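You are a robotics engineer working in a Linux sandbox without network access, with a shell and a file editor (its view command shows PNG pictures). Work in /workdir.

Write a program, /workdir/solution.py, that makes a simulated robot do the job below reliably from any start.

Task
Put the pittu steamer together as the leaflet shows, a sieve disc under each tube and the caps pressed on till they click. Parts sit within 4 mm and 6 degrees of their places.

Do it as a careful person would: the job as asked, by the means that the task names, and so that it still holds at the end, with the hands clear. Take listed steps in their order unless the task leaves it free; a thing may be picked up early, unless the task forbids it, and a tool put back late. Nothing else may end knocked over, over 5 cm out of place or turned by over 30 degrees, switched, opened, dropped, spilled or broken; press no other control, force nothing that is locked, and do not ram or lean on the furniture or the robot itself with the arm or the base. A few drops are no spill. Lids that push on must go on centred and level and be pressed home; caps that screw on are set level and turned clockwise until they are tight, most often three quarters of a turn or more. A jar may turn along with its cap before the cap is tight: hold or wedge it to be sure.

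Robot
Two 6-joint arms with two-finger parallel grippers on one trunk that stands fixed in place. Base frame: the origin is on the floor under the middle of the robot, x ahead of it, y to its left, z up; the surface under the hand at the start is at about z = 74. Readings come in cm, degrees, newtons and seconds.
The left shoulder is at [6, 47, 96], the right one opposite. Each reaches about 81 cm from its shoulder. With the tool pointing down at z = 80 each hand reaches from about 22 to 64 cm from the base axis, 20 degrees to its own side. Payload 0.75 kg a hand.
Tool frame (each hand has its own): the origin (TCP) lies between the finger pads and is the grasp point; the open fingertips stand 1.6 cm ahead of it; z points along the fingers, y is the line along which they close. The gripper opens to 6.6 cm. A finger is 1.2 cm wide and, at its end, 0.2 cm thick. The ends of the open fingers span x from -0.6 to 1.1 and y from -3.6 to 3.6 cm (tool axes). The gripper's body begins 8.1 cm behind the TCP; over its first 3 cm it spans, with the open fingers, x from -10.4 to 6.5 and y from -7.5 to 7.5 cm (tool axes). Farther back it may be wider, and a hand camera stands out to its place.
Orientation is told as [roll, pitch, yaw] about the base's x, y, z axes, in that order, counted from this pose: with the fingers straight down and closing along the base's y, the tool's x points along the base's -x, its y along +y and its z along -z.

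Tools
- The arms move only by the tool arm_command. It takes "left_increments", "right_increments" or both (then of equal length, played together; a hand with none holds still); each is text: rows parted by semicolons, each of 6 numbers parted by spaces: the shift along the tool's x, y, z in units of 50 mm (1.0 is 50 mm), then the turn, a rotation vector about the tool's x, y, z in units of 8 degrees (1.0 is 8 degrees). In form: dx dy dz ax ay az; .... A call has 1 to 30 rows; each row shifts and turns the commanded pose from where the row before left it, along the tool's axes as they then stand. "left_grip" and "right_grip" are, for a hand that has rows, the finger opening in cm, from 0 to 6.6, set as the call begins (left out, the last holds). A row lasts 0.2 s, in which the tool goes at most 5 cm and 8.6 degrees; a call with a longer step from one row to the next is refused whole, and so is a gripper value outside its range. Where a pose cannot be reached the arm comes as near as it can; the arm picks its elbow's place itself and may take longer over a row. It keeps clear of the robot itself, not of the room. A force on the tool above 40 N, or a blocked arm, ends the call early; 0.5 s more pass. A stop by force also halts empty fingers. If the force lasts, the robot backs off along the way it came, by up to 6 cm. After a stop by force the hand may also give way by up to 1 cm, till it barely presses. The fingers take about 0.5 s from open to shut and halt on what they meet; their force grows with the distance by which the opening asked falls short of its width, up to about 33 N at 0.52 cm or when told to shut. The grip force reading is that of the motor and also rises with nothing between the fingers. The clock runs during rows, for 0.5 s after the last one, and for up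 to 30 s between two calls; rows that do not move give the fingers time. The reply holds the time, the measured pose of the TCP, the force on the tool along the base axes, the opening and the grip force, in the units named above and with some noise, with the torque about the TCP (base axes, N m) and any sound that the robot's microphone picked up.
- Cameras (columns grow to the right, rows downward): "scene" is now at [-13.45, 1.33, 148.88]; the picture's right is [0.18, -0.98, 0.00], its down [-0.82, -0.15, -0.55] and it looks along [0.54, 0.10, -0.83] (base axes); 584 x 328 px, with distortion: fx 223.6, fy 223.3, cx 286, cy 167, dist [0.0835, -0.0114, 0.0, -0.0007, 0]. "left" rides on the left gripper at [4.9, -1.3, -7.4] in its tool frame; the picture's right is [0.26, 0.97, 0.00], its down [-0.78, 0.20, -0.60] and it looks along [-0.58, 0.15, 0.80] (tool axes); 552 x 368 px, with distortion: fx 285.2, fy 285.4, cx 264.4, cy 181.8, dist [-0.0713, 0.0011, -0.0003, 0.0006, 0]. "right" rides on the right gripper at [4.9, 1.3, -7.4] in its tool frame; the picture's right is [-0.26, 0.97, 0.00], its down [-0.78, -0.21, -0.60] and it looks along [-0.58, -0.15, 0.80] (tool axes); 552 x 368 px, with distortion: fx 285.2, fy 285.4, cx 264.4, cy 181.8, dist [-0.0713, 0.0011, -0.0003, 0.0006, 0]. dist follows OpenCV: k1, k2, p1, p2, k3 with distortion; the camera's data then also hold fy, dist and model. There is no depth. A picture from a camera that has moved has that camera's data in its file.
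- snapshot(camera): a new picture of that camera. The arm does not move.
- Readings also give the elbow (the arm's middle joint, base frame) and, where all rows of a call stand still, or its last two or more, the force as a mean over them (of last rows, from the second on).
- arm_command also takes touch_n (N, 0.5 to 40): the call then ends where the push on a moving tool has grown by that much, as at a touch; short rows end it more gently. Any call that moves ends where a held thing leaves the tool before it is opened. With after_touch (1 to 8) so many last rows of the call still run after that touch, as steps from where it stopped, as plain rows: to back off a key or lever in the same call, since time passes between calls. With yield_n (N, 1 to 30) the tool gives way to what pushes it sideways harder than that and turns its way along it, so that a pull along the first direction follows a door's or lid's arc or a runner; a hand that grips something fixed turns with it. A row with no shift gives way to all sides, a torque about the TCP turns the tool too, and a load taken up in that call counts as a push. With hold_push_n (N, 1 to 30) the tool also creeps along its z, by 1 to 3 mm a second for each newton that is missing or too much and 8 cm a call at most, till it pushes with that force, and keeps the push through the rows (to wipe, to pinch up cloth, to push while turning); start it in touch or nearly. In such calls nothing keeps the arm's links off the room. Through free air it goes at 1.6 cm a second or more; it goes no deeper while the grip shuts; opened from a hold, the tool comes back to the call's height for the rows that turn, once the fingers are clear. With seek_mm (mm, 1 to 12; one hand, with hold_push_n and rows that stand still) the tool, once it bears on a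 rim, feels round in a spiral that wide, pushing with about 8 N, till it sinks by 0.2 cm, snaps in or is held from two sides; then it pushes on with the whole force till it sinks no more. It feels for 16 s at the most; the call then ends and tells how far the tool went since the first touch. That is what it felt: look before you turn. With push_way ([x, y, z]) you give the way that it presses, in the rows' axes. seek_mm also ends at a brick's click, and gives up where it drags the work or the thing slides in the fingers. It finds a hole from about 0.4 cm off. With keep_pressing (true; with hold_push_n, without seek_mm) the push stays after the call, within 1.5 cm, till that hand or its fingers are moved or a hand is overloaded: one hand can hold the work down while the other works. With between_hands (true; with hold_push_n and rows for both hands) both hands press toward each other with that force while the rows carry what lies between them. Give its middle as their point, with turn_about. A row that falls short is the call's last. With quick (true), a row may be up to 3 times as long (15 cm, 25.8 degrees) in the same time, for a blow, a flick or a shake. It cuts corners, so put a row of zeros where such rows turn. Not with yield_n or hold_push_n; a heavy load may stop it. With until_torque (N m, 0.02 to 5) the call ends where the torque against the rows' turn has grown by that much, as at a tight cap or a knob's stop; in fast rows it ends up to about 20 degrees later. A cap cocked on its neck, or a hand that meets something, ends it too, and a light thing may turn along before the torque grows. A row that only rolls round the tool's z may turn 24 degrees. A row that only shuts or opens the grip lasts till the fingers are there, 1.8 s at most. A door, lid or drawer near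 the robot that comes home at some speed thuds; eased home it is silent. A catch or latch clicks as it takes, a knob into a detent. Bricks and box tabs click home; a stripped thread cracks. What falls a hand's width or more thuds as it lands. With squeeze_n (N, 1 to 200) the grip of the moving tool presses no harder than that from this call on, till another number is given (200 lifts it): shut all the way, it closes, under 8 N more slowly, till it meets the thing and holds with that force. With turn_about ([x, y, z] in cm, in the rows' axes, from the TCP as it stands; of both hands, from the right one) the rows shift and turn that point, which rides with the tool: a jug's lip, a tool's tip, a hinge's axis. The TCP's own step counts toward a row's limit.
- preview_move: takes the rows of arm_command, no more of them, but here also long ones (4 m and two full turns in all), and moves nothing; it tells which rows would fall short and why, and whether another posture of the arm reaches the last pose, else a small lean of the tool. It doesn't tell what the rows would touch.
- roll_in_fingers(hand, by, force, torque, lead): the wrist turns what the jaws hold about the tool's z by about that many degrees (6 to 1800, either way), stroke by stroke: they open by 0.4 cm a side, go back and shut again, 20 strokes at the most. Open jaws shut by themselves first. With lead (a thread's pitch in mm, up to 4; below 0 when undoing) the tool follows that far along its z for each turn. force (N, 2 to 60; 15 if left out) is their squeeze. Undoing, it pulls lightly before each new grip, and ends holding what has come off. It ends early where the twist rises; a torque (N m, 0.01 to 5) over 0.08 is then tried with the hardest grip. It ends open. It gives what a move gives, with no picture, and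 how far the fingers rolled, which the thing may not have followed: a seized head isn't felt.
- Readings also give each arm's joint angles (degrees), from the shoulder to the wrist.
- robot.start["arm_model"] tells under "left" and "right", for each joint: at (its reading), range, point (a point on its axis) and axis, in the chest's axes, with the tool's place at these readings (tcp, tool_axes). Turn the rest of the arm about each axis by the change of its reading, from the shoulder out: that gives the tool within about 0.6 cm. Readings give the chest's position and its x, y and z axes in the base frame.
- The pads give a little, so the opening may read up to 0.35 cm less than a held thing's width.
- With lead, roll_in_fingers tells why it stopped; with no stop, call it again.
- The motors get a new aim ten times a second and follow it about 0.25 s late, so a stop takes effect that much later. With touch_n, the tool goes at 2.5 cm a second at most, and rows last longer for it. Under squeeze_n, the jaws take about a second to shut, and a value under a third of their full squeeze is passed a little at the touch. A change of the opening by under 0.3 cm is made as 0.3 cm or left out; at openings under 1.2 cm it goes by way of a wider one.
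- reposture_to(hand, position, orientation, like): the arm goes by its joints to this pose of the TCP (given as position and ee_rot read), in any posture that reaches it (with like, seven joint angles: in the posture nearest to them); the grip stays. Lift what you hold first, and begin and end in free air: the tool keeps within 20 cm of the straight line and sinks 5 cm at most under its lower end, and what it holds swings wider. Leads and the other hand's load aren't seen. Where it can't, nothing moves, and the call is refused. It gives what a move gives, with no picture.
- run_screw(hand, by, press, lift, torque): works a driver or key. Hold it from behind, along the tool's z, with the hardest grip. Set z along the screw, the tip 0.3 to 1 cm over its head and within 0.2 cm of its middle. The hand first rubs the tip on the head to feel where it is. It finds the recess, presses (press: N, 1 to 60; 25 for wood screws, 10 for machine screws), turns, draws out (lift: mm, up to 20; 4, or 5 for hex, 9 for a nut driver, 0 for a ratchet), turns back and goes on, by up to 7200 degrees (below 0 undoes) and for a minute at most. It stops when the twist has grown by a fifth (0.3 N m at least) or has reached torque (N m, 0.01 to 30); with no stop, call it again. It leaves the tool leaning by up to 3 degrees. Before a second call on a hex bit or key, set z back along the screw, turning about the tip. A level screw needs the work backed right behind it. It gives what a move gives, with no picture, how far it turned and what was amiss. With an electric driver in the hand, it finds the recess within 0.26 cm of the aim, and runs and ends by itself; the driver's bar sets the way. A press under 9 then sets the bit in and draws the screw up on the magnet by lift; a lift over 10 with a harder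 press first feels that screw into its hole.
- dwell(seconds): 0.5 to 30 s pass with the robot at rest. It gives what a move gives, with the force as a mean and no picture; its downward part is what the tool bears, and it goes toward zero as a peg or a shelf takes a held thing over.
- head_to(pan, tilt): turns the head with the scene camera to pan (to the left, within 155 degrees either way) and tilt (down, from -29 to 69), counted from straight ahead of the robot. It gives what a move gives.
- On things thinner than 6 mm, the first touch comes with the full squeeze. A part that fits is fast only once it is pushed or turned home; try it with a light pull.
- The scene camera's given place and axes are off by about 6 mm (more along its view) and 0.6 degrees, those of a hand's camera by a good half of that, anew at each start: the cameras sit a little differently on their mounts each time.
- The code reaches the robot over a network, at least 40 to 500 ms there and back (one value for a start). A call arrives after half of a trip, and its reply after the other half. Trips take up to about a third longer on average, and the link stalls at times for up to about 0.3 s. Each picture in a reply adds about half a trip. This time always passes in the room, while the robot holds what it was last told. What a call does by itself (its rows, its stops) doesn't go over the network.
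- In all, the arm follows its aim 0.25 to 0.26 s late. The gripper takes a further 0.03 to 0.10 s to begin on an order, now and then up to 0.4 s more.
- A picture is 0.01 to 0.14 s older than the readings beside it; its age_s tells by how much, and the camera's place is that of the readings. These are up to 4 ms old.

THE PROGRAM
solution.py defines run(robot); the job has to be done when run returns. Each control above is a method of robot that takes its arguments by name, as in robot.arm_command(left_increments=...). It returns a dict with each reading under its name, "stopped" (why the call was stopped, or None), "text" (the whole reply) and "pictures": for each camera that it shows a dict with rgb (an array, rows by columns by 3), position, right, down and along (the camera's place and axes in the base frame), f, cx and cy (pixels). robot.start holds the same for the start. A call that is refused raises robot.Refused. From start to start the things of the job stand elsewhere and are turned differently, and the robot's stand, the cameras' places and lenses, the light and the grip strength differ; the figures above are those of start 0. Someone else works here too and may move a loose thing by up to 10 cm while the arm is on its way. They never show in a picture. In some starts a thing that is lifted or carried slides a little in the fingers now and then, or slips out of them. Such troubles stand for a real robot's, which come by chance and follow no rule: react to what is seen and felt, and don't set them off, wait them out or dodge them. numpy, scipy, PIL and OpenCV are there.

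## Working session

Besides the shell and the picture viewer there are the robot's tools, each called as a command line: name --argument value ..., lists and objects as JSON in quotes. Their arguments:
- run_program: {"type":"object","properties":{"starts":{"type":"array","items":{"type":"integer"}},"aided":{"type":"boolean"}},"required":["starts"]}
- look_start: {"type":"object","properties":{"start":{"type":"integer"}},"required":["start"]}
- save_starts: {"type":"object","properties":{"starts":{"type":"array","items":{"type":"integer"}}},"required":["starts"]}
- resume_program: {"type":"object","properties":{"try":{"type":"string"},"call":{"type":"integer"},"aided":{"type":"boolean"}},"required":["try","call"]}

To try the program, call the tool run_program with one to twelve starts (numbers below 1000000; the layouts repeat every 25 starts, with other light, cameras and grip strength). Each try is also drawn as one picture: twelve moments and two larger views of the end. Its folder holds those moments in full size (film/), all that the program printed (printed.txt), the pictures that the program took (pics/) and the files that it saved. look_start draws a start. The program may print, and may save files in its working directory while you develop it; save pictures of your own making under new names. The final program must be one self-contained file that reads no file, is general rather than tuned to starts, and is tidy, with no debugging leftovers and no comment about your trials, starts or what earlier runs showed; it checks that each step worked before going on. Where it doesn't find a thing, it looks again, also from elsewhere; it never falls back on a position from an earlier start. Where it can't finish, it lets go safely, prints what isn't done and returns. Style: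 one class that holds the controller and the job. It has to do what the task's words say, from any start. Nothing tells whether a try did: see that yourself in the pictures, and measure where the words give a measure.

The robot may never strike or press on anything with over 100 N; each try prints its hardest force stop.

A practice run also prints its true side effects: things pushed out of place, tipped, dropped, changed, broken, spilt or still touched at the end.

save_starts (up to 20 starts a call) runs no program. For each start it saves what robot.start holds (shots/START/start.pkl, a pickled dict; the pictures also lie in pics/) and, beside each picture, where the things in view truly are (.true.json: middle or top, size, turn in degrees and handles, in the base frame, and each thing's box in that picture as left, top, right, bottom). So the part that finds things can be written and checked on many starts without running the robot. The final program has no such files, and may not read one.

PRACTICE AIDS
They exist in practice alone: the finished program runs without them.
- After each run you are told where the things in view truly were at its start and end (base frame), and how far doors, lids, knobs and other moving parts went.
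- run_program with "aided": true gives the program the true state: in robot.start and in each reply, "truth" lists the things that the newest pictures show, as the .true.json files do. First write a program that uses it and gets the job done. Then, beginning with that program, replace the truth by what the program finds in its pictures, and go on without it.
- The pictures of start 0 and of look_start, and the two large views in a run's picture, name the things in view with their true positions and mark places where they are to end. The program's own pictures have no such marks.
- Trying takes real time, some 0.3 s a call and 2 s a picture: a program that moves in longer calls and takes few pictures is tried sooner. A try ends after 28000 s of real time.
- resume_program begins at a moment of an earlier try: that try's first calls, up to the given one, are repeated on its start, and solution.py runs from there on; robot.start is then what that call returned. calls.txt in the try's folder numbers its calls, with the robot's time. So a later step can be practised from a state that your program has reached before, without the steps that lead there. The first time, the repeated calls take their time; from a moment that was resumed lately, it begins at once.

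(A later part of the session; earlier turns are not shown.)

```bash
cd /workdir && cat src/b_see.py
```

```text
class SteamerJob:
    """The controller (filter, camera fits, arm moves, planning) and the job itself."""

    # Filter states. An arm: joint offsets 0-5, wandering offsets 6-11, base shift 12-14,
    # sag 15-16, camera mount 17-22. The scene camera and each part: shift and turn.
    FIRST = {"left": 0, "right": 23, "scene": 46}
    ARM_SIGMA = np.r_[[3 * DEG] * 6, WANDER, [0.4] * 3, [0.3 * DEG] * 2, [0.02] * 3, [0.35 * DEG] * 3]

    def __init__(self, robot):
        self.robot, self.reading = robot, robot.start
        self.random = np.random.default_rng(0)
        kinds = [kind for kind, shape in SHAPES.items() for _ in range(shape.count)]
        self.parts = [SimpleNamespace(name=kind, kind=kind, shape=SHAPES[kind], states=np.arange(6) + 52 + 6 * n,
                                      parent=None, seat=None, base=None, pivot=np.zeros(3),
                                      lost=True, sought=False, seen=False, missed=False)
                      for n, kind in enumerate(kinds)]
        self.pot, self.lid, self.valve = self.parts[:3]
        self.x = np.zeros(52 + 6 * len(kinds))
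        self.cov = np.diag(np.r_[self.ARM_SIGMA, self.ARM_SIGMA, np.zeros(len(self.x) - 46)] ** 2)
        self.q = {hand: self.read_joints(hand) for hand in HANDS}
        self.friction = {hand: SimpleNamespace(lag=np.zeros(6), band=STICTION.copy(),
                                               cov=np.diag(np.r_[STICTION, STICTION / 4] ** 2)) for hand in HANDS}
        self.mount = {hand: nominal_mount(hand) for hand in HANDS}
        self.fixed_camera, self.view, self.earlier_views = None, None, []
        self.clicked, self.fetches = False, 0
        self.leeway, self.clutter = np.zeros(GRID[1][:2]), np.full(GRID[1], 20.0)

    # ------------------------------------------------------------ filter

    def read_joints(self, hand):
        axes = Rotation.from_euler("xyz", self.reading[hand + "_ee_rot"], degrees=True).as_matrix() @ DOWN
        return inverse(hand, frame(self.reading[hand + "_position"], axes))

    def joint_errors(self, hand, q, x):
        own = x[self.FIRST[hand]:]
        return own[:6] + own[6:12] + np.r_[0, own[15] * np.sin(q[1]), own[16] * np.sin(q[1] + q[2]), 0, 0, 0]

    def pose(self, thing, x=None):
        """Estimated true pose of a part, of a hand's tool, or of the base frame (None)."""
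        x = self.x if x is None else x
        if thing is None:
            return np.eye(4)
        if thing in HANDS:
            q = self.q[thing]
            return frame(x[self.FIRST[thing]:][12:15]) @ forward(thing, q + self.joint_errors(thing, q, x))
        return self.pose(thing.parent, x) @ thing.base @ nudge(x[thing.states], thing.pivot)

    def place(self, thing):
        return self.pose(thing)[:3, 3]

    def camera_pose(self, camera, x=None):
        own = (self.x if x is None else x)[self.FIRST[camera]:]
        if camera == "scene":
            return self.fixed_camera @ nudge(own[:6])
        return self.pose(camera, x) @ nudge(own[17:23], PINCH) @ self.mount[camera]

    def states_of(self, thing):
        if thing is None:
            return []
        if isinstance(thing, str):
            return list(range(self.FIRST[thing], self.FIRST[thing] + (6 if thing == "scene" else 23)))
        return list(thing.states) + self.states_of(thing.parent)

    def sensitivity(self, pose_of, thing):
        """How a pose moves with each state: shift of the base frame's origin, then turn."""
        back, result = np.linalg.inv(pose_of(thing, self.x)), np.zeros((6, len(self.x)))
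        for state in self.states_of(thing):
            x = self.x.copy()
            x[state] += 1e-5
            change = pose_of(thing, x) @ back
            result[:, state] = np.r_[change[:3, 3], change[2, 1], change[0, 2], change[1, 0]] / 1e-5
        return result

    def forget(self, states, sigma):
        self.x[states] = self.cov[states] = self.cov[:, states] = 0
        self.cov[states, states] = np.square(sigma)

    def attach(self, part, parent, pose, sigma, pivot=0.0, kind=None):
        """Starts a part's estimate anew, as one that stands unless its kind says that it has fallen."""
        part.kind = kind or part.name
        part.shape, part.base = SHAPES[part.kind], np.linalg.inv(self.pose(parent)) @ pose
        part.parent, part.pivot, part.lost, part.sought = parent, np.array([0, 0, pivot]), False, False
        self.forget(part.states, 0)
        self.loosen(part, sigma)

    def loosen(self, part, sigma):
        """Widens a part's estimate; sigma: across, up, tilt and turn (degrees)."""
        spread = np.kron(np.diag([1, DEG]), self.pose(part)[:3, :3].T) * np.repeat(sigma, [2, 1, 2, 1])
        spread[5] *= part is self.lid  # the other parts look the same all round
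        self.cov[np.ix_(part.states, part.states)] += spread @ spread.T

    def take_reading(self, reply):
        """Notes where the arms are now; the wandering errors fade as an arm moves."""
        self.reading = reply
        self.clicked |= bool(re.search(r"heard:.*(snap|click)", reply["text"]))
        for hand in HANDS:
            q, states = self.read_joints(hand), self.FIRST[hand] + np.arange(6, 12)
            keep = np.exp(-abs(q - self.q[hand]).max() / (40 * DEG))
            self.x[states] *= keep
            self.cov[states] *= keep
            self.cov[:, states] *= keep
            self.cov[states, states] += WANDER ** 2 * (1 - keep ** 2)
            self.friction[hand].lag -= q - self.q[hand]
            self.q[hand] = q

    # ------------------------------------------------------------ seeing

    def take_view(self, camera):
        picture = self.robot.snapshot(camera=camera)["pictures"][camera]
        lens, layers = lens_of(picture), layers_of(picture["rgb"])
        clear = np.ones(lens.size[::-1], bool)
        if camera == "scene":
            axes = Rotation.from_matrix(np.c_[picture["right"], picture["down"], picture["along"]]).as_matrix()
            self.fixed_camera = frame(picture["position"], axes)
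            self.forget(self.states_of("scene"), [0.6, 0.6, 0.9] + [0.6 * DEG] * 3)
        else:
            clear = ~finger_mask(lens, self.mount[camera], self.reading[camera + "_width"])
        clear[:3] = clear[-3:] = clear[:, :3] = clear[:, -3:] = False
        slopes = slopes_of(layers)
        return SimpleNamespace(camera=camera, lens=lens, rgb=picture["rgb"], layers=layers, slopes=slopes,
                               clear=clear, maps=edge_maps(slopes, clear), wood=wood_of(layers, clear))

    def covered(self, points, eye):
        result = np.zeros(len(points), bool)
        for part in self.parts:
            if not part.lost:
                back = np.linalg.inv(self.pose(part))
                result |= hidden(apply(back, points), apply(back, eye), part.shape.solids)
        return result

    def expect(self, view, part):
        """The edge points of a part that should show in the view."""
        camera, pose = self.camera_pose(view.camera), self.pose(part)
        eye = apply(np.linalg.inv(pose), camera[:3, 3])
        scale = view.lens.f[0] / np.linalg.norm(eye - (0, 0, part.shape.face))
        points, normals, sign, layer, index = outline(part.shape.edges, eye, scale)
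        points, normals = apply(pose, points), normals @ pose[:3, :3].T
        pixels, out = project_edges(view.lens, camera, points, normals)
        shown = lookup(view.clear, pixels)
        if shown.any():
            shown[shown] = ~self.covered(points[shown], camera[:3, 3])
        weight, telling, on_wood = np.array([(e.weight, e.telling, e.on_wood) for e in part.shape.edges])[index].T
        if part.parent is not None or part.kind in FALLEN:
            sign = np.where(on_wood, 0, sign)
        return SimpleNamespace(points=points[shown], pixels=pixels[shown], out=out[shown], sign=sign[shown],
                               layer=layer[shown], weight=weight[shown], telling=telling[shown], scale=scale,
                               share=np.average(shown, weights=telling), count=telling[shown].sum())

    def edge_rows(self, view, seen):
        """How far each edge point moves along its normal with a shift and turn of the part."""
        camera = self.camera_pose(view.camera)
        moved = project(view.lens, camera, seen.points + 1e-3 * np.eye(3)[:, None])
        gain = ((moved - seen.pixels) * seen.out).sum(-1).T / 1e-3
        return np.c_[gain, np.cross(seen.points, gain)]

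    def match(self, view, part):
        """Share of the part's expected edges that the picture shows; None if too little is in view."""
        seen = self.expect(view, part)
        if seen.count < 10:
            return None, seen
        slope = np.array([map_coordinates(s, [seen.layer, *seen.pixels.T[::-1]], order=1) for s in view.slopes]).T
        rise = (slope * seen.out).sum(1)
        agree = np.clip((np.where(seen.sign, -seen.sign * rise, abs(rise)) - 0.3) / 0.4, 0, 1)
        offset, _ = find_edges(view.layers, seen.pixels, seen.out, seen.sign, seen.layer, 3)
        return np.average(agree * np.clip(2 - abs(offset), 0, 1), weights=seen.telling), seen

    def search(self, view, parts, states=None):
        """The best of many guessed changes of state, drawn from the spread of the camera's states
        (or of the given ones)."""
        seen = [self.expect(view, part) for part in parts]
        points, pixels, out, sign, layer = (np.concatenate([getattr(s, name)[s.telling > 0] for s in seen])
                                            for name in ("points", "pixels", "out", "sign", "layer"))
        if len(points) < 10:
            return 0
        gain = self.sensitivity(self.pose, parts[0]) - self.sensitivity(self.camera_pose, view.camera)
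        cov = self.cov
        if states is not None:
            rest = np.setdiff1d(np.flatnonzero(abs(gain).max(0) * np.diag(cov)), states)
            cov, own = np.zeros_like(cov), cov[states][:, rest]
            cov[np.ix_(states, states)] = (self.cov[states][:, states]
                                           - own @ np.linalg.solve(self.cov[rest][:, rest], own.T))
        values, axes = np.linalg.eigh(gain @ cov @ gain.T)
        spread = axes * np.sqrt(np.maximum(values, 1e-14))
        some = slice(None, None, 1 + len(points) // 150)
        points, planes = points[some], edge_plane(out, sign, layer)[some]
        camera = self.camera_pose(view.camera)
        moves = spread[:3].T[:, None] + np.cross(spread[3:].T[:, None], points)
        reach = np.abs(project(view.lens, camera, points + moves) - pixels[some]).max(2).mean(1).max()
        if reach < 1.5:
            return 0
        guesses = self.random.normal(size=(int(np.clip(15 * reach ** 2, 400, 8000)), 6)) * 1.2
        guesses[0] = 0
        for width in 0.45 * 0.7 ** np.arange(7):
            trial = project(view.lens, camera, points + np.tensordot(guesses, moves, 1))
            scores = lookup(view.maps, trial / 2, planes).mean(1) - 0.002 * (guesses ** 2).sum(1)
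            best = guesses[np.argsort(-scores)[:25]]
            guesses = np.vstack([best, np.repeat(best, 24, 0) + self.random.normal(size=(600, 6)) * width])
        return cov @ gain.T @ (axes / np.sqrt(np.maximum(values, 1e-14))) @ best[0]

    def fit(self, view, parts, start=None):
        """Iterated Kalman update from the parts' edges, beginning at an offset from the estimate."""
        prior, cov = self.x.copy(), self.cov
        if start is not None:
            self.x = prior + start
        camera_gain = self.sensitivity(self.camera_pose, view.camera)
        gains = [self.sensitivity(self.pose, part) - camera_gain for part in parts]
        for reach in (6, 4, 3, 2, 2):
            info, pull = np.zeros_like(cov), np.zeros_like(prior)
            for part, gain in zip(parts, gains):
                seen = self.expect(view, part)
                if not seen.count:
                    continue
                offset, contrast = find_edges(view.layers, seen.pixels, seen.out, seen.sign, seen.layer, reach)
                weight = seen.weight * np.clip((contrast - 0.02) / 0.1, 0, 1) / (1 + (3 * offset / reach) ** 2) / 1.5 ** 2
                rows = self.edge_rows(view, seen)
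                info += gain.T @ (rows.T * weight @ rows) @ gain
                pull += gain.T @ (rows.T @ (weight * offset))
            cov = np.linalg.solve(np.eye(len(prior)) + self.cov @ info, self.cov)
            self.x = prior + cov @ (pull + info @ (self.x - prior))
        self.cov = (cov + cov.T) / 2

    def table_scores(self, view, shape, stance):
        """Places all over the table, and how well a part would match at each; its pose there is the
        stance, turned to face the camera."""
        camera, stride = self.camera_pose(view.camera), 2 if view.camera == "scene" else 3 if shape.count else 5
        eye, height = camera[:3, 3], stance[2, 3] + shape.face
        rays = sight_lines(view.lens, camera, np.argwhere(view.clear[::stride, ::stride])[:, ::-1] * stride)
        rays = rays[rays[:, 2] < -0.3]
        places = eye + rays * ((TABLE + height - eye[2]) / rays[:, 2:]) - (0, 0, height)
        places = places[(places[:, 0] > 15) & (places[:, 0] < 82) & (abs(places[:, 1] - 5) < 62)]
        if not shape.count:
            places = places[lookup(self.clutter[..., 0], (places - GRID[0])[:, 1::-1]) > 0]
        for part in self.parts:
            if not part.lost and part.parent is None:
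                gap = np.hypot(*(places - self.place(part))[:, :2].T)
                places = places[gap > 0.8 * part.shape.radius + 0.5 * shape.radius]
        if not len(places):
            return places, np.zeros(0)
        sight = eye - places
        typical = np.array([np.median(np.hypot(*sight[:, :2].T)) + shape.radius, 0, sight[0, 2]])
        points, normals, sign, layer, _ = outline([e for e in shape.edges if e.sign and not e.at.any()],
                                                  apply(np.linalg.inv(stance), typical),
                                                  view.lens.f[0] / np.linalg.norm(typical))
        some = np.linspace(0, len(points) - 1, min(40, len(points))).astype(int)
        facing = unit(sight[:, None, :2]) @ (1, 1j)

        def face_eye(vectors):
            flat = facing * (vectors[some, 0] + 1j * vectors[some, 1])
            return np.stack([flat.real, flat.imag, vectors[some, 2] + 0 * flat.real], -1)

        pixels, out = project_edges(view.lens, camera, places[:, None] + face_eye(apply(stance, points)),
                                    face_eye(normals @ stance[:3, :3].T))
        return places, (lookup(view.maps, pixels / 2, edge_plane(out, sign[some], layer[some])).sum(1)
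                        / np.maximum(lookup(view.clear, pixels).sum(1), 0.7 * len(some)))

    def candidates(self, view, kind):
        """Likely poses on the table for a part of this kind, best first."""
        shape, eye, stances, found = SHAPES[kind], self.camera_pose(view.camera)[:3, 3], [frame()], []
        if kind in FALLEN:
            stances = [frame((0, 0, resting(shape, slant * DEG)), rot_z(heading * DEG) @ rot_y(slant * DEG))
                       for slant in shape.rests for heading in range(0, 360, 14)]
        for stance in stances:
            places, scores = self.table_scores(view, shape, stance)
            for _ in range(shape.count + 2):
                if scores.max(initial=0) > 0.3:
                    place = places[scores.argmax()]
                    found.append((scores.max(), frame(place, rot_z(np.arctan2(*(eye - place)[1::-1]))) @ stance))
                    scores[np.hypot(*(places - place)[:, :2].T) < max(shape.radius, 2)] = 0
        return [pose for _, pose in sorted(found, key=lambda entry: -entry[0])[:14]]

    def stands_on_wood(self, view, part):
        camera, around = self.camera_pose(view.camera), (*self.place(part)[:2], TABLE) + ring(part.shape.radius + 1, 24)
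        pixels = project(view.lens, camera, around)
        shown = lookup(view.clear, pixels) & ~self.covered(around, camera[:3, 3])
        return lookup(view.wood, pixels)[shown].sum() >= 0.3 * shown.sum()

    def recall(self, view, part):
        """Fits a part to an earlier view too, whose camera stands in for the scene's; returns its match
        there, if it should show plainly."""
        self.fixed_camera, view = view.pose, SimpleNamespace(**vars(view) | {"camera": "scene"})
        self.forget(self.states_of("scene"), [0.1] * 3 + [0.2 * DEG] * 3)
        seen = self.expect(view, part)
        if seen.share < 0.5 or seen.scale < 6:
            return []
        self.fit(view, [part])
        return [self.match(view, part)[0] or 0]

    def try_pose(self, view, part, kind, pose):
        """Match of a part on the table near this pose, with the state that goes with it. A part that is
        found again must agree with the views since it was lost; a fallen one must show in two."""
        saved, results = (self.x, self.cov, vars(part).copy()), []
        earlier = self.earlier_views if part.base is not None and view.camera != "scene" else []
        for spin in np.arange(0, 120, 12) * DEG if part is self.lid else [0]:
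            self.x, self.cov = saved[0].copy(), saved[1].copy()
            sigma = (1.0, 0.03, 2 if kind in FALLEN else 0.2, 10)
            self.attach(part, None, pose @ frame(axes=rot_z(spin)), sigma, kind=kind)
            self.fit(view, [part])
            score, seen = self.match(view, part)
            scores = []
            if (score or 0) > part.shape.proof and seen.share > 0.5 and self.stands_on_wood(view, part):
                scores = sum((self.recall(other, part) for other in earlier), [score])
            results.append((np.mean(scores) if len(scores) > (kind in FALLEN) else 0, self.x, self.cov, vars(part).copy()))
        self.x, self.cov = saved[:2]
        vars(part).update(saved[2])
        return max(results, key=lambda result: result[0])

    def discover(self, view, kind):
        """Looks over the table for lost parts of this kind; only those seen before can have fallen."""
        lost = [part for part in self.parts if part.lost and kind.endswith(part.name)
                and (part.base is not None or kind not in FALLEN)]
        poses = self.candidates(view, kind) if lost else []
        for rivals in [poses] if poses and kind in FALLEN else [[pose] for pose in poses]:
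            part = min(lost, key=lambda p: 15 if p.base is None else np.linalg.norm(self.place(p) - rivals[0][:3, 3]))
            score, *state = max((self.try_pose(view, part, kind, pose) for pose in rivals), key=lambda r: r[0])
            self.note("try", kind, rivals[0][:3, 3], rivals[0][:3, 2], score)
            if score > SHAPES[kind].proof:
                self.x, self.cov = state[:2]
                vars(part).update(state[2], seen=True, missed=False)
                lost = [p for p in lost if p is not part]
            if not lost:
                break

    def look(self, camera):
        """Takes a picture and updates all that it shows. A part that should show plainly and does
        not is missed; on the table it is then lost, and is looked for in this and later pictures."""
        view = self.view = self.take_view(camera)
        known = [part for part in self.parts if not part.lost]
        prior, start = (self.x.copy(), self.cov.copy()), np.zeros_like(self.x)
        resting = [part for part in known if part.parent not in HANDS]
        if resting and camera != "scene":
            start += self.search(view, resting)
        self.x = prior[0] + start
        shown = [part for part in known if self.expect(view, part).count >= 10]
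        for part in shown:
            self.x = prior[0] + start
            start += self.search(view, [part], self.states_of(part) if part.parent is self.pot else part.states)
        for part in self.parts:
            part.seen = part.missed = False
        while shown:
            self.x, self.cov = prior[0].copy(), prior[1].copy()
            self.fit(view, shown, start)
            matches = [self.match(view, part) for part in shown]
            self.note("fit", [(p.kind, m[0], m[1].share) for p, m in zip(shown, matches)])
            for part, (score, seen) in zip(shown, matches):
                part.seen = (score or 0) > 0.45
                part.missed = score is not None and score < 0.3 and seen.share > 0.5 and seen.scale > 6
            if all(part.seen for part in shown):
                break
            shown = [part for part in shown if part.seen]
        else:
            self.x, self.cov = prior
        for part in known:
            part.lost = part.missed and part.parent is None
        for kind in ("pot", "lid") if camera == "scene" else ("pot", "lid", "tube", "valve", "cap", "disc", *FALLEN):
            self.discover(view, kind)
        view.pose = self.camera_pose(camera)
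        self.earlier_views = self.earlier_views[-4:] + [view] if any(part.lost for part in self.parts) else []
        return view
```

```bash
cd /workdir && cat src/c_move.py
```

```text
    # ------------------------------------------------------------ moving

    def joints_for(self, hand, pose):
        """The joint readings at which the tool truly has this pose."""
        q = inverse(hand, frame(-self.x[self.FIRST[hand]:][12:15]) @ pose)
        return q - self.joint_errors(hand, q, self.x)

    def learn_friction(self, hand, moved, lead):
        """Kalman update after a free move: a joint that slid has come to rest at the edge of its band."""
        friction = self.friction[hand]
        slid = (moved * np.sign(lead) > 0.08 * DEG) & (abs(lead) > 0.99 * friction.band)
        at_edge = slid | (abs(friction.lag) > friction.band)
        rows = np.c_[np.eye(6), -np.diag(np.sign(np.where(slid, lead, friction.lag)))]
        state = np.r_[friction.lag, friction.band]
        surprise = abs(rows @ state) * at_edge
        drift = 0.03 * abs(moved).max() + surprise * (surprise > 0.4 * DEG)
        cov, rows = friction.cov + np.diag(np.r_[drift, STICTION / 50] ** 2), rows[at_edge]
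        gain = cov @ rows.T @ np.linalg.inv(rows @ cov @ rows.T + (0.1 * DEG) ** 2 * np.eye(len(rows)))
        state, friction.cov = state - gain @ rows @ state, cov - gain @ rows @ cov
        friction.lag, friction.band = state[:6], np.clip(state[6:], 0.4 * STICTION, 1.8 * STICTION)

    def play(self, hand, joints, leads, grip=None, contact=False):
        """Runs through joint readings, the command leading each by what friction or a push needs."""
        start, friction = self.q[hand], self.friction[hand]
        command, rows = forward(hand, start + friction.lag), []
        for q, lead in zip([*joints, joints[-1]], [*leads, leads[-1]]):
            step = np.linalg.inv(command) @ forward(hand, q + lead)
            shift, spin = step[:3, 3] / 5, rotvec(step[:3, :3])
            count = 1 + int(max(np.linalg.norm(shift), np.linalg.norm(spin) / (8 * DEG)) / 0.97)
            shift = np.linalg.solve(sum(turn(spin * n / count) for n in range(count)), shift)
            rows += [" ".join(f"{value:.6f}" for value in (*shift, *spin / count / (8 * DEG)))] * count
            command = command @ step
        for chunk in np.array_split(rows, (len(rows) + 29) // 30):
            order = {hand + "_increments": "; ".join(chunk)} | ({} if grip is None else {hand + "_grip": grip})
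            try:
                self.take_reading(self.robot.arm_command(**order))
            except self.robot.Refused as refusal:
                raise RuntimeError(f"the {hand} arm refused a move") from refusal
            if self.reading["stopped"] or "out of reach" in self.reading["text"]:
                friction.lag = np.zeros(6)
                raise RuntimeError(f"the {hand} arm was stopped: {self.reading['stopped'] or 'out of reach'}")
        friction.lag = joints[-1] + leads[-1] - self.q[hand]
        if not contact:
            self.learn_friction(hand, self.q[hand] - start, leads[-1])

    def follow(self, hand, poses, **options):
        friction = self.friction[hand]
        joints, leads = [self.q[hand]], [friction.lag]
        for pose in poses:
            joints.append(self.joints_for(hand, pose))
            leads.append(np.clip(leads[-1] + (joints[-1] - joints[-2]) * friction.band / (0.1 * DEG),
                                 -friction.band, friction.band))
        self.play(hand, joints[1:], leads[1:], **options)

    def move(self, hand, pose, **options):
        self.follow(hand, self.route(hand, self.pose(hand), pose), **options)

    def creep(self, hand, pose, point=PINCH, **options):
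        """A short, exact move of a point of the tool frame; friction is taken up before it starts."""
        start, friction = self.q[hand], self.friction[hand]
        goal = self.joints_for(hand, pose)
        wanted, q = apply(forward(hand, goal), point), goal.copy()
        q[3:] = np.where(abs(goal - start)[3:] < 0.5 * DEG, start[3:], goal[3:])
        for _ in range(2):
            q[:3] += np.linalg.solve(jacobian(hand, q, point)[:, :3], wanted - apply(forward(hand, q), point))
        change = np.where(abs(q - start) < 0.05 * DEG, 0, q - start)
        lead = friction.band * np.sign(change)
        count = int(np.clip(3 + abs(change).max() / DEG, 4, 12))
        joints = [start] * 2 + [start + change * (1 - t ** 1.7) for t in np.linspace(1, 0, count + 1)[1:]]
        self.play(hand, joints, [(friction.lag + lead) / 2] + [lead] * (count + 1), **options)

    def push(self, hand, force, point):
        """Adds a straight downward force at a point of the tool frame, without moving it."""
        q, lag = self.q[hand], self.friction[hand].lag
        more = jacobian(hand, q, point).T @ (0, 0, -force) / STIFFNESS
        self.play(hand, [q] * 6, [lag + more * min(n / 4, 1) for n in range(1, 7)], contact=True)

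    def miss(self, hand, pose, point=PINCH):
        return apply(self.pose(hand), point) - apply(pose, point)

    def set_grip(self, hand, opening):
        self.play(hand, [self.q[hand]], [self.friction[hand].lag], opening, contact=True)
        return self.reading[hand + "_width"]

    # ------------------------------------------------------------ keeping clear

    def columns(self, without=(), extra=()):
        """The table and the parts that stand on it, as upright columns (x, y, radius, top)."""
        found = [(0, 0, 500, TABLE - 0.3), PLATFORM, *extra]
        for part in self.parts:
            if part.base is not None and not part.sought and part.parent not in HANDS and not any(part is p for p in without):
                pose = self.pose(part)
                for x, y, bottom, top, radius, _ in part.shape.solids:
                    for z in np.linspace(top, bottom, 5 if part.kind in FALLEN else 1):
                        centre = apply(pose, np.array([x, y, z]))
                        found.append((*centre[:2], radius, centre[2] + radius * np.sin(slant_of(pose))))
        return np.array(found)

    def held(self, hand):
        return next((part for part in self.parts if part.parent == hand), None)

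    def room(self, hand, pose, points, columns, margin=0.0):
        """Clearance of the hand and forearm at a pose; -inf where the arm cannot take it."""
        q = self.joints_for(hand, pose)
        if not within_limits(q, margin):
            return -np.inf
        points = np.vstack([apply(pose, points), forearm_points(hand, q)])
        return min(clearance(points, columns),
                   map_coordinates(self.clutter, (points - GRID[0]).T, order=1, mode="nearest").min())

    def leaned(self, hand, pose):
        """The pose, leaned about the fingertips as far as the arm needs to reach it."""
        across = rot_z(bearing(hand, pose[:3, 3])) @ (0, -1, 0)
        for lean in sorted(np.arange(-40, 70, 2) * DEG, key=abs):
            result = nudge(np.r_[0, 0, 0, lean * across], pose[:3, 3]) @ pose
            q = self.joints_for(hand, result)
            if within_limits(q) and (not lean or abs(q[3]) < 90 * DEG):
                return result
        return pose

    def route(self, hand, start, end):
        return [self.leaned(hand, pose) for pose in sweep(hand, start, end)]

    def outside(self, hand, opening=0):
        """Points on the outside of a hand and of what it holds, tool frame."""
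        points, part = hand_points(hand, max(self.reading[hand + "_width"], opening)), self.held(hand)
        if part is None:
            return points
        rings = [ring(part.shape.radius, 24), ring(part.shape.radius / 2, 8)]
        if part.kind in FALLEN:
            rings = [ring(radius, 12) + (0, 0, z) for _, _, *ends, radius, _ in part.shape.solids for z in ends]
        return np.vstack([points, apply(np.linalg.inv(self.pose(hand)) @ self.pose(part), np.vstack(rings))])

    def travel(self, hand, goal, **options):
        """Up, across and down to a pose, keeping clear of things. A held part is carried low."""
        start, columns, points = self.pose(hand), self.columns(), self.outside(hand, options.get("grip", 0))
        floor = (min if self.held(hand) else max)(start[2, 3], goal[2, 3])
        ends = [(end[:3, 3], self.room(hand, self.leaned(hand, end), points, columns) - 0.5) for end in (start, goal)]

        def at(pose, height, reach=99):
            offset = pose[:2, 3] - SHOULDER[hand][:2]
            return frame((*(unit(offset) * min(reach - np.linalg.norm(offset), 0)), height - pose[2, 3])) @ pose

        def shortfall(pose):
            wanted = min(2.5, *(room + 0.4 * np.linalg.norm((pose[:3, 3] - end)[:2]) for end, room in ends))
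            return min(wanted - self.room(hand, self.leaned(hand, pose), points, columns), 20)

        def clear_height(pose):
            heights = floor + np.arange(0, 32, 1.5)
            return next((z for z in heights if shortfall(at(pose, z)) <= 0), heights[-1])

        routes = []
        for reach in (99, 50, 44, 38, 30):
            corners = [start, at(start, floor, reach), at(goal, floor, reach), goal]
            if reach < 99 and all(abs(at(end, 0) - at(end, 0, reach)).max() < 1 for end in (start, goal)):
                continue
            track = [start] + [pose for a, b in zip(corners, corners[1:]) if abs(at(a, 0) - at(b, 0)).max() > 1e-3
                               for pose in sweep(hand, at(a, floor), at(b, floor))] + [goal]
            way = np.r_[0, np.linalg.norm(np.diff([pose[:2, 3] for pose in track], axis=0), axis=1).cumsum()]
            heights = np.r_[start[2, 3], [clear_height(pose) for pose in track[1:-1]], goal[2, 3]]
            heights = (heights - 1.5 * np.maximum(abs(way - way[:, None]) - 2.5, 0)).max(1)
            track = [at(pose, z) for pose, z in zip(track, heights)]
            worst = max(0, *map(shortfall, track))
            lean = max(np.linalg.norm(rotvec(pose[:3, :3].T @ self.leaned(hand, pose)[:3, :3])) for pose in track)
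            routes.append((way[-1] + 3 * heights.max() + 30 * worst + lean / DEG, worst, track))
            if heights.max() < max(start[2, 3], goal[2, 3]) + 3 and not worst and not lean:
                break
        _, worst, track = min(routes, key=lambda route: route[0])
        self.note("travel", hand, [round(float(e[1]), 1) for e in ends], "short", worst, "top", max(p[2, 3] for p in track), len(track))
        if worst > 2:
            raise RuntimeError(f"the {hand} hand found no clear way")
        if track[0][2, 3] > start[2, 3] + 0.5:
            self.move(hand, track[0], **options)
        self.follow(hand, [self.leaned(hand, pose) for pose in track[1:]], **options)
        if track[-1][2, 3] > goal[2, 3] + 0.5:
            self.move(hand, goal, **options)

    def sight_of(self, hand, pose, points):
        """Share of the points that a hand's camera would see with the tool at this pose."""
        now, self.q[hand] = self.q[hand], self.joints_for(hand, pose)
        camera = self.camera_pose(hand)
        shown = lookup(self.view.clear, project(self.view.lens, camera, points)) & ~self.covered(points, camera[:3, 3])
        self.q[hand] = now
        return shown.mean()

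    # ------------------------------------------------------------ planning

    def first_tilt(self, hand, kind, place):
        """Number of the least tilt with which a hand reaches a part at this place."""
        for n, tilt in enumerate(TILTS):
            pose = grasp_pose(kind, place, bearing(hand, place), tilt)
            if all(within_reach(self.joints_for(hand, raised(pose, up)), 1.0) for up in (0, HANDLING[kind].depth + 1)):
                return n
        return len(TILTS)

    def stance_costs(self, hand, kind, place, tilt, columns, swings=SWINGS, slant=0.0, roll=0.0):
        """What speaks against holding a part at this place with this tilt, for each swing of the tool."""
        costs, points = [], hand_points(hand, HANDLING[kind].gap)
        for swing in swings:
            pose = grasp_pose(kind, place, bearing(hand, place) + swing, tilt, slant, roll)
            room = self.room(hand, pose, points, columns, 1.0)
            if room > 0.2:
                room = min(room, self.room(hand, raised(pose, HANDLING[kind].depth + 1), points, columns, 1.0),
                           self.room(hand, self.leaned(hand, backed(pose, 6)), points, columns))
            costs.append(abs(swing) / (30 * DEG) + 2 * max(2 - room, 0) ** 2 if room > 0.2 else np.inf)
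        return np.array(costs)

    def take_cost(self, kind, place, columns, hands=HANDS):
        """What speaks against the best way to take a part from this place."""
        best = np.inf
        for hand in hands:
            for tilt in TILTS[self.first_tilt(hand, kind, place):]:
                if tilt / (10 * DEG) < best:
                    best = min(best, tilt / (10 * DEG) + self.stance_costs(hand, kind, place, tilt, columns).min())
        return best

    def plan_carry(self, hand, part, source, target, columns, there=None):
        """Cheapest way for one hand to take a part from source to target: onto the table or, given the
        columns there, into its seat."""
        best, kind, final = NO_PLAN, part.kind, there is not None
        for tilt in TILTS[max(self.first_tilt(hand, kind, place) for place in (source, target)):]:
            cost = tilt / (10 * DEG) + final * max(tilt / DEG - HANDLING[kind].tilt, 0) / 2
            if cost > best.cost:
                break
            take = self.stance_costs(hand, kind, source, tilt, columns)
            if cost + take.min() < best.cost:
                costs = cost + take[:, None] + self.stance_costs(hand, kind, target, tilt, there if final else columns)
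                if final and part is self.lid:  # one socket should end nearest to the shoulder
                    socket = np.arctan2(*self.pose(part)[1::-1, 0]) - bearing(hand, source)
                    costs += 1 + np.cos(3 * (socket + SWINGS - SWINGS[:, None]))
                i, k = np.unravel_index(costs.argmin(), costs.shape)
                if costs[i, k] < best.cost:
                    best = SimpleNamespace(cost=costs[i, k], part=part, hand=hand, tilt=tilt, final=final,
                                           take=stop(source, SWINGS[i]), put=stop(target, SWINGS[k]))
        return best

    def free_spots(self, part, keep=()):
        """Places on the table where a part could stand, each with the room left round it; none is near
        the parts to keep."""
        columns, found = self.columns([part], [(*self.place(p)[:2], 10, 99) for p in keep])[1:], []
        for cell in 2 * np.argwhere(self.leeway[::2, ::2] > part.shape.radius + 2):
            spot = GRID[0] + (*cell, 0)
            found.append((spot, clearance(spot[None] - (0, 0, 50), columns) - part.shape.radius))
        return [(spot, room) for spot, room in found if room > 1.5]

    def steamer(self, tall, shift=(0, 0)):
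        """The steamer with its lid and valve on (and its tubes, if tall), as columns."""
        centre = self.place(self.pot)[:2] + shift
        return [(*centre, 9.2, TABLE + 7), (*centre, 8.8, TABLE + 9.1), (*centre, 1.1, TABLE + 15.2),
                (*centre, 7.9, TABLE + (24 if tall else 11.3))]

    def plan_relay(self, part, target=None, there=None, keep=()):
        """Cheapest way to set a part down where a hand can take it on to the target (if None, to the
        far side of the steamer)."""
        source, kind, options = self.place(part), part.kind, []
        columns = later = self.columns([part])
        if part is not self.lid:
            later = self.columns([part], self.steamer(kind in ("tube", "cap") and target is None))
        if target is None:
            centre, there = self.place(self.pot) + (0, 0, HANDLING[kind].seat), columns[:2]
            target = centre + 3 * unit(min((centre - at for at in SHOULDER.values()), key=np.linalg.norm))
        final = {hand: self.first_tilt(hand, kind, target) for hand in HANDS}
        first = {hand: self.first_tilt(hand, kind, source) for hand in HANDS}
        takes = {hand: self.take_cost(kind, source, columns, [hand]) for hand in HANDS}
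        for spot, room in self.free_spots(part, keep):
            tilts = {hand: self.first_tilt(hand, kind, spot) for hand in HANDS}
            second, builder = min((max(final[hand], tilts[hand]), hand) for hand in HANDS)
            crowding = max(4.5 - room, 0) + np.linalg.norm(spot - source) / 40 + second - min(final.values())
            for hand in HANDS:
                if max(first[hand], tilts[hand], second) < len(TILTS) and np.linalg.norm(spot - source) > 4:
                    options.append((crowding + max(takes[hand], tilts[hand] / 2) + second / 2, crowding, spot, hand, builder))
        best = NO_PLAN
        for bound, crowding, spot, hand, builder in sorted(options, key=lambda option: option[0])[:150]:
            if bound + 0.5 >= best.cost:
                break
            plan = self.plan_carry(hand, part, source, spot, columns)
            if plan.cost + crowding < best.cost:
                plan.cost += crowding + self.plan_carry(builder, part, spot, target, later, there).cost
                best = min(best, plan, key=lambda p: p.cost)
        return best

    def loose(self, kind=None):
        """The parts, or those of one kind, that stand ready to be put on."""
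        return [part for part in self.parts[1:] if (kind or part.name) == part.kind and not part.lost and not part.seat]

    def plan_righting(self, part):
        """Cheapest way to stand a fallen part up or, failing that, to lay it where there is room for that."""
        kind, source, columns, best = part.kind, self.place(part), self.columns([part]), NO_PLAN
        axis, lying = self.pose(part)[:3, 2], slant_of(self.pose(part))
        spots = sorted((max(9 - room, 0) + np.linalg.norm(spot - source) / 8, room, tuple(spot))
                       for spot, room in self.free_spots(part) if spot[0] % 4 == spot[1] % 4 == 0)[:25]
        for hand, way, lean in product(HANDS, (1, -1), np.arange(-60, 61, 5) * DEG):
            swing = np.angle(way * (axis[0] + 1j * axis[1]) / np.exp(1j * bearing(hand, source)))
            tilt, swings = lean + way * lying, SWINGS[abs(SWINGS - swing) < 120 * DEG]
            if abs(swing) > 130 * DEG:
                continue
            take, roll = min((self.stance_costs(hand, kind, source, tilt, columns, [swing], way * lying, roll)[0]
                              + abs(roll) / (10 * DEG) + abs(lean) / (30 * DEG), roll) for roll in ROLLS)
            for (crowding, room, spot), slant in product(spots, [*np.multiply(HANDLING[kind].slants, DEG), lying]):
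                place = spot + np.array([0, 0, resting(part.shape, slant) + 0.3])
                cost = take + crowding + abs(tilt - way * slant) / (30 * DEG) + 3 * np.sin(slant) + 30 * (slant == lying)
                if cost >= best.cost or abs(tilt - way * slant) > 76 * DEG or (slant == lying and room < 4):
                    continue
                costs = cost + self.stance_costs(hand, kind, place, tilt, columns, swings, way * slant)
                if slant == lying:
                    costs += self.stance_costs(hand, kind, place, way * (lying - 40 * DEG), columns, swings, way * slant)
                if costs.min() < best.cost:
                    best = SimpleNamespace(cost=costs.min(), part=part, hand=hand, tilt=tilt, final=False,
                                           take=stop(source, swing, way * lying, roll),
                                           put=stop(place, swings[costs.argmin()], way * slant))
        return best

    def plan_clearing(self, wanted):
        """Cheapest way to move a neighbour that hems in one of the wanted parts."""
        plans = [NO_PLAN]
        for part in wanted:
            place = self.place(part)
            near = [other for other in self.loose() if other is not part and other is not self.lid
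                    and np.linalg.norm(self.place(other) - place) < (22 if other.kind == "tube" else 13)]
            now, alone = (self.take_cost(part.kind, place, self.columns([part, *gone])) for gone in ([], near))
            for other in near if alone < now - 2 else []:
                rest = min(self.take_cost(part.kind, place, self.columns([part, other])),
                           alone + 20 + np.linalg.norm(self.place(other) - place) - 15 * (other.kind == "tube"))
                if rest < min(now - 1, *(plan.cost for plan in plans)):
                    plans.append(self.plan_relay(other, keep=wanted))
                    plans[-1].cost += rest + 2
        return min(plans, key=lambda plan: plan.cost)

    def plan_step(self, kind, parent, target):
        """The next carry that brings a part of this kind to, or nearer to, the target."""
        parts = [part for part in self.loose(kind) if part.parent] or self.loose(kind)  # first any left in a seat
        there = self.columns([parent, *self.loose(kind)])
        plans = [NO_PLAN] + [self.plan_carry(hand, part, self.place(part), target,
                                             there if part.parent else self.columns([part]), there)
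                             for part in parts for hand in HANDS]
        needed = min(self.first_tilt(hand, kind, target) for hand in HANDS)
        fair = 4 + max(3 * needed - 0.6 * HANDLING[kind].tilt, 0) + 6 * (kind == "lid")
        if min(plan.cost for plan in plans) > fair:
            for part in parts:
                plans.append(self.plan_relay(part, target, there))
                plans[-1].cost += 1
        if min(plan.cost for plan in plans) > fair + 6:
            plans.append(self.plan_clearing(parts))
        return min(plans, key=lambda plan: plan.cost)

    def plan_ahead(self):
        """A carry that fetches a part which the tubes on the steamer would cut off."""
        for part in self.loose():
            now, later = (self.take_cost(part.kind, self.place(part), self.columns(self.loose(), self.steamer(tall)))
                          for tall in (False, True))
            if later > max(7, now + 2):
                plan = self.plan_relay(part)
                return plan if plan.cost < 16 else min(plan, self.plan_clearing([part]), key=lambda p: p.cost)
        return NO_PLAN

    def plan_slide(self, hand):
        """How to shift the held steamer so that no part is cut off behind it."""
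        parts = [part for part in self.loose() if part.parent is None]
        bare, others = self.columns(self.parts), self.columns([p for p in self.parts if p.parent or p is self.pot])[1:]

        def trouble(part, shift):
            columns = np.vstack([bare, np.add(self.steamer(False, shift), (0, 0, 0.7, 0.5))])
            return max(min(self.take_cost(part.kind, self.place(part), columns), 40) - floors[id(part)], 0)

        floors = {id(part): self.take_cost(part.kind, self.place(part), bare) + 1.5 for part in parts}
        parts.sort(key=lambda part: -trouble(part, (0, 0)))
        least, best = sum(trouble(part, (0, 0)) for part in parts), None
        for shift in np.vstack([ring(distance, 18) for distance in (4.4, 6, 8, 10, 12, 14)]):
            way = self.place(self.pot) + np.linspace(0.2, 1, 5)[:, None] * shift
            cost = 2 + np.linalg.norm(shift) / 3 + min(self.first_tilt(h, "tube", way[-1] + (0, 0, 9.4)) for h in HANDS) / 2
            if (clearance(way - (0, 0, 50), others) < 10.3 or lookup(self.leeway, (way[-1] - GRID[0])[1::-1]) < 9.5
                    or self.room(hand, frame(shift) @ self.pose(hand), self.outside(hand), bare) < 1):
                continue
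            for part in parts:
                cost += trouble(part, shift[:2]) if cost < least else 0
            if cost < least:
                least, best = cost, shift
        return best
```

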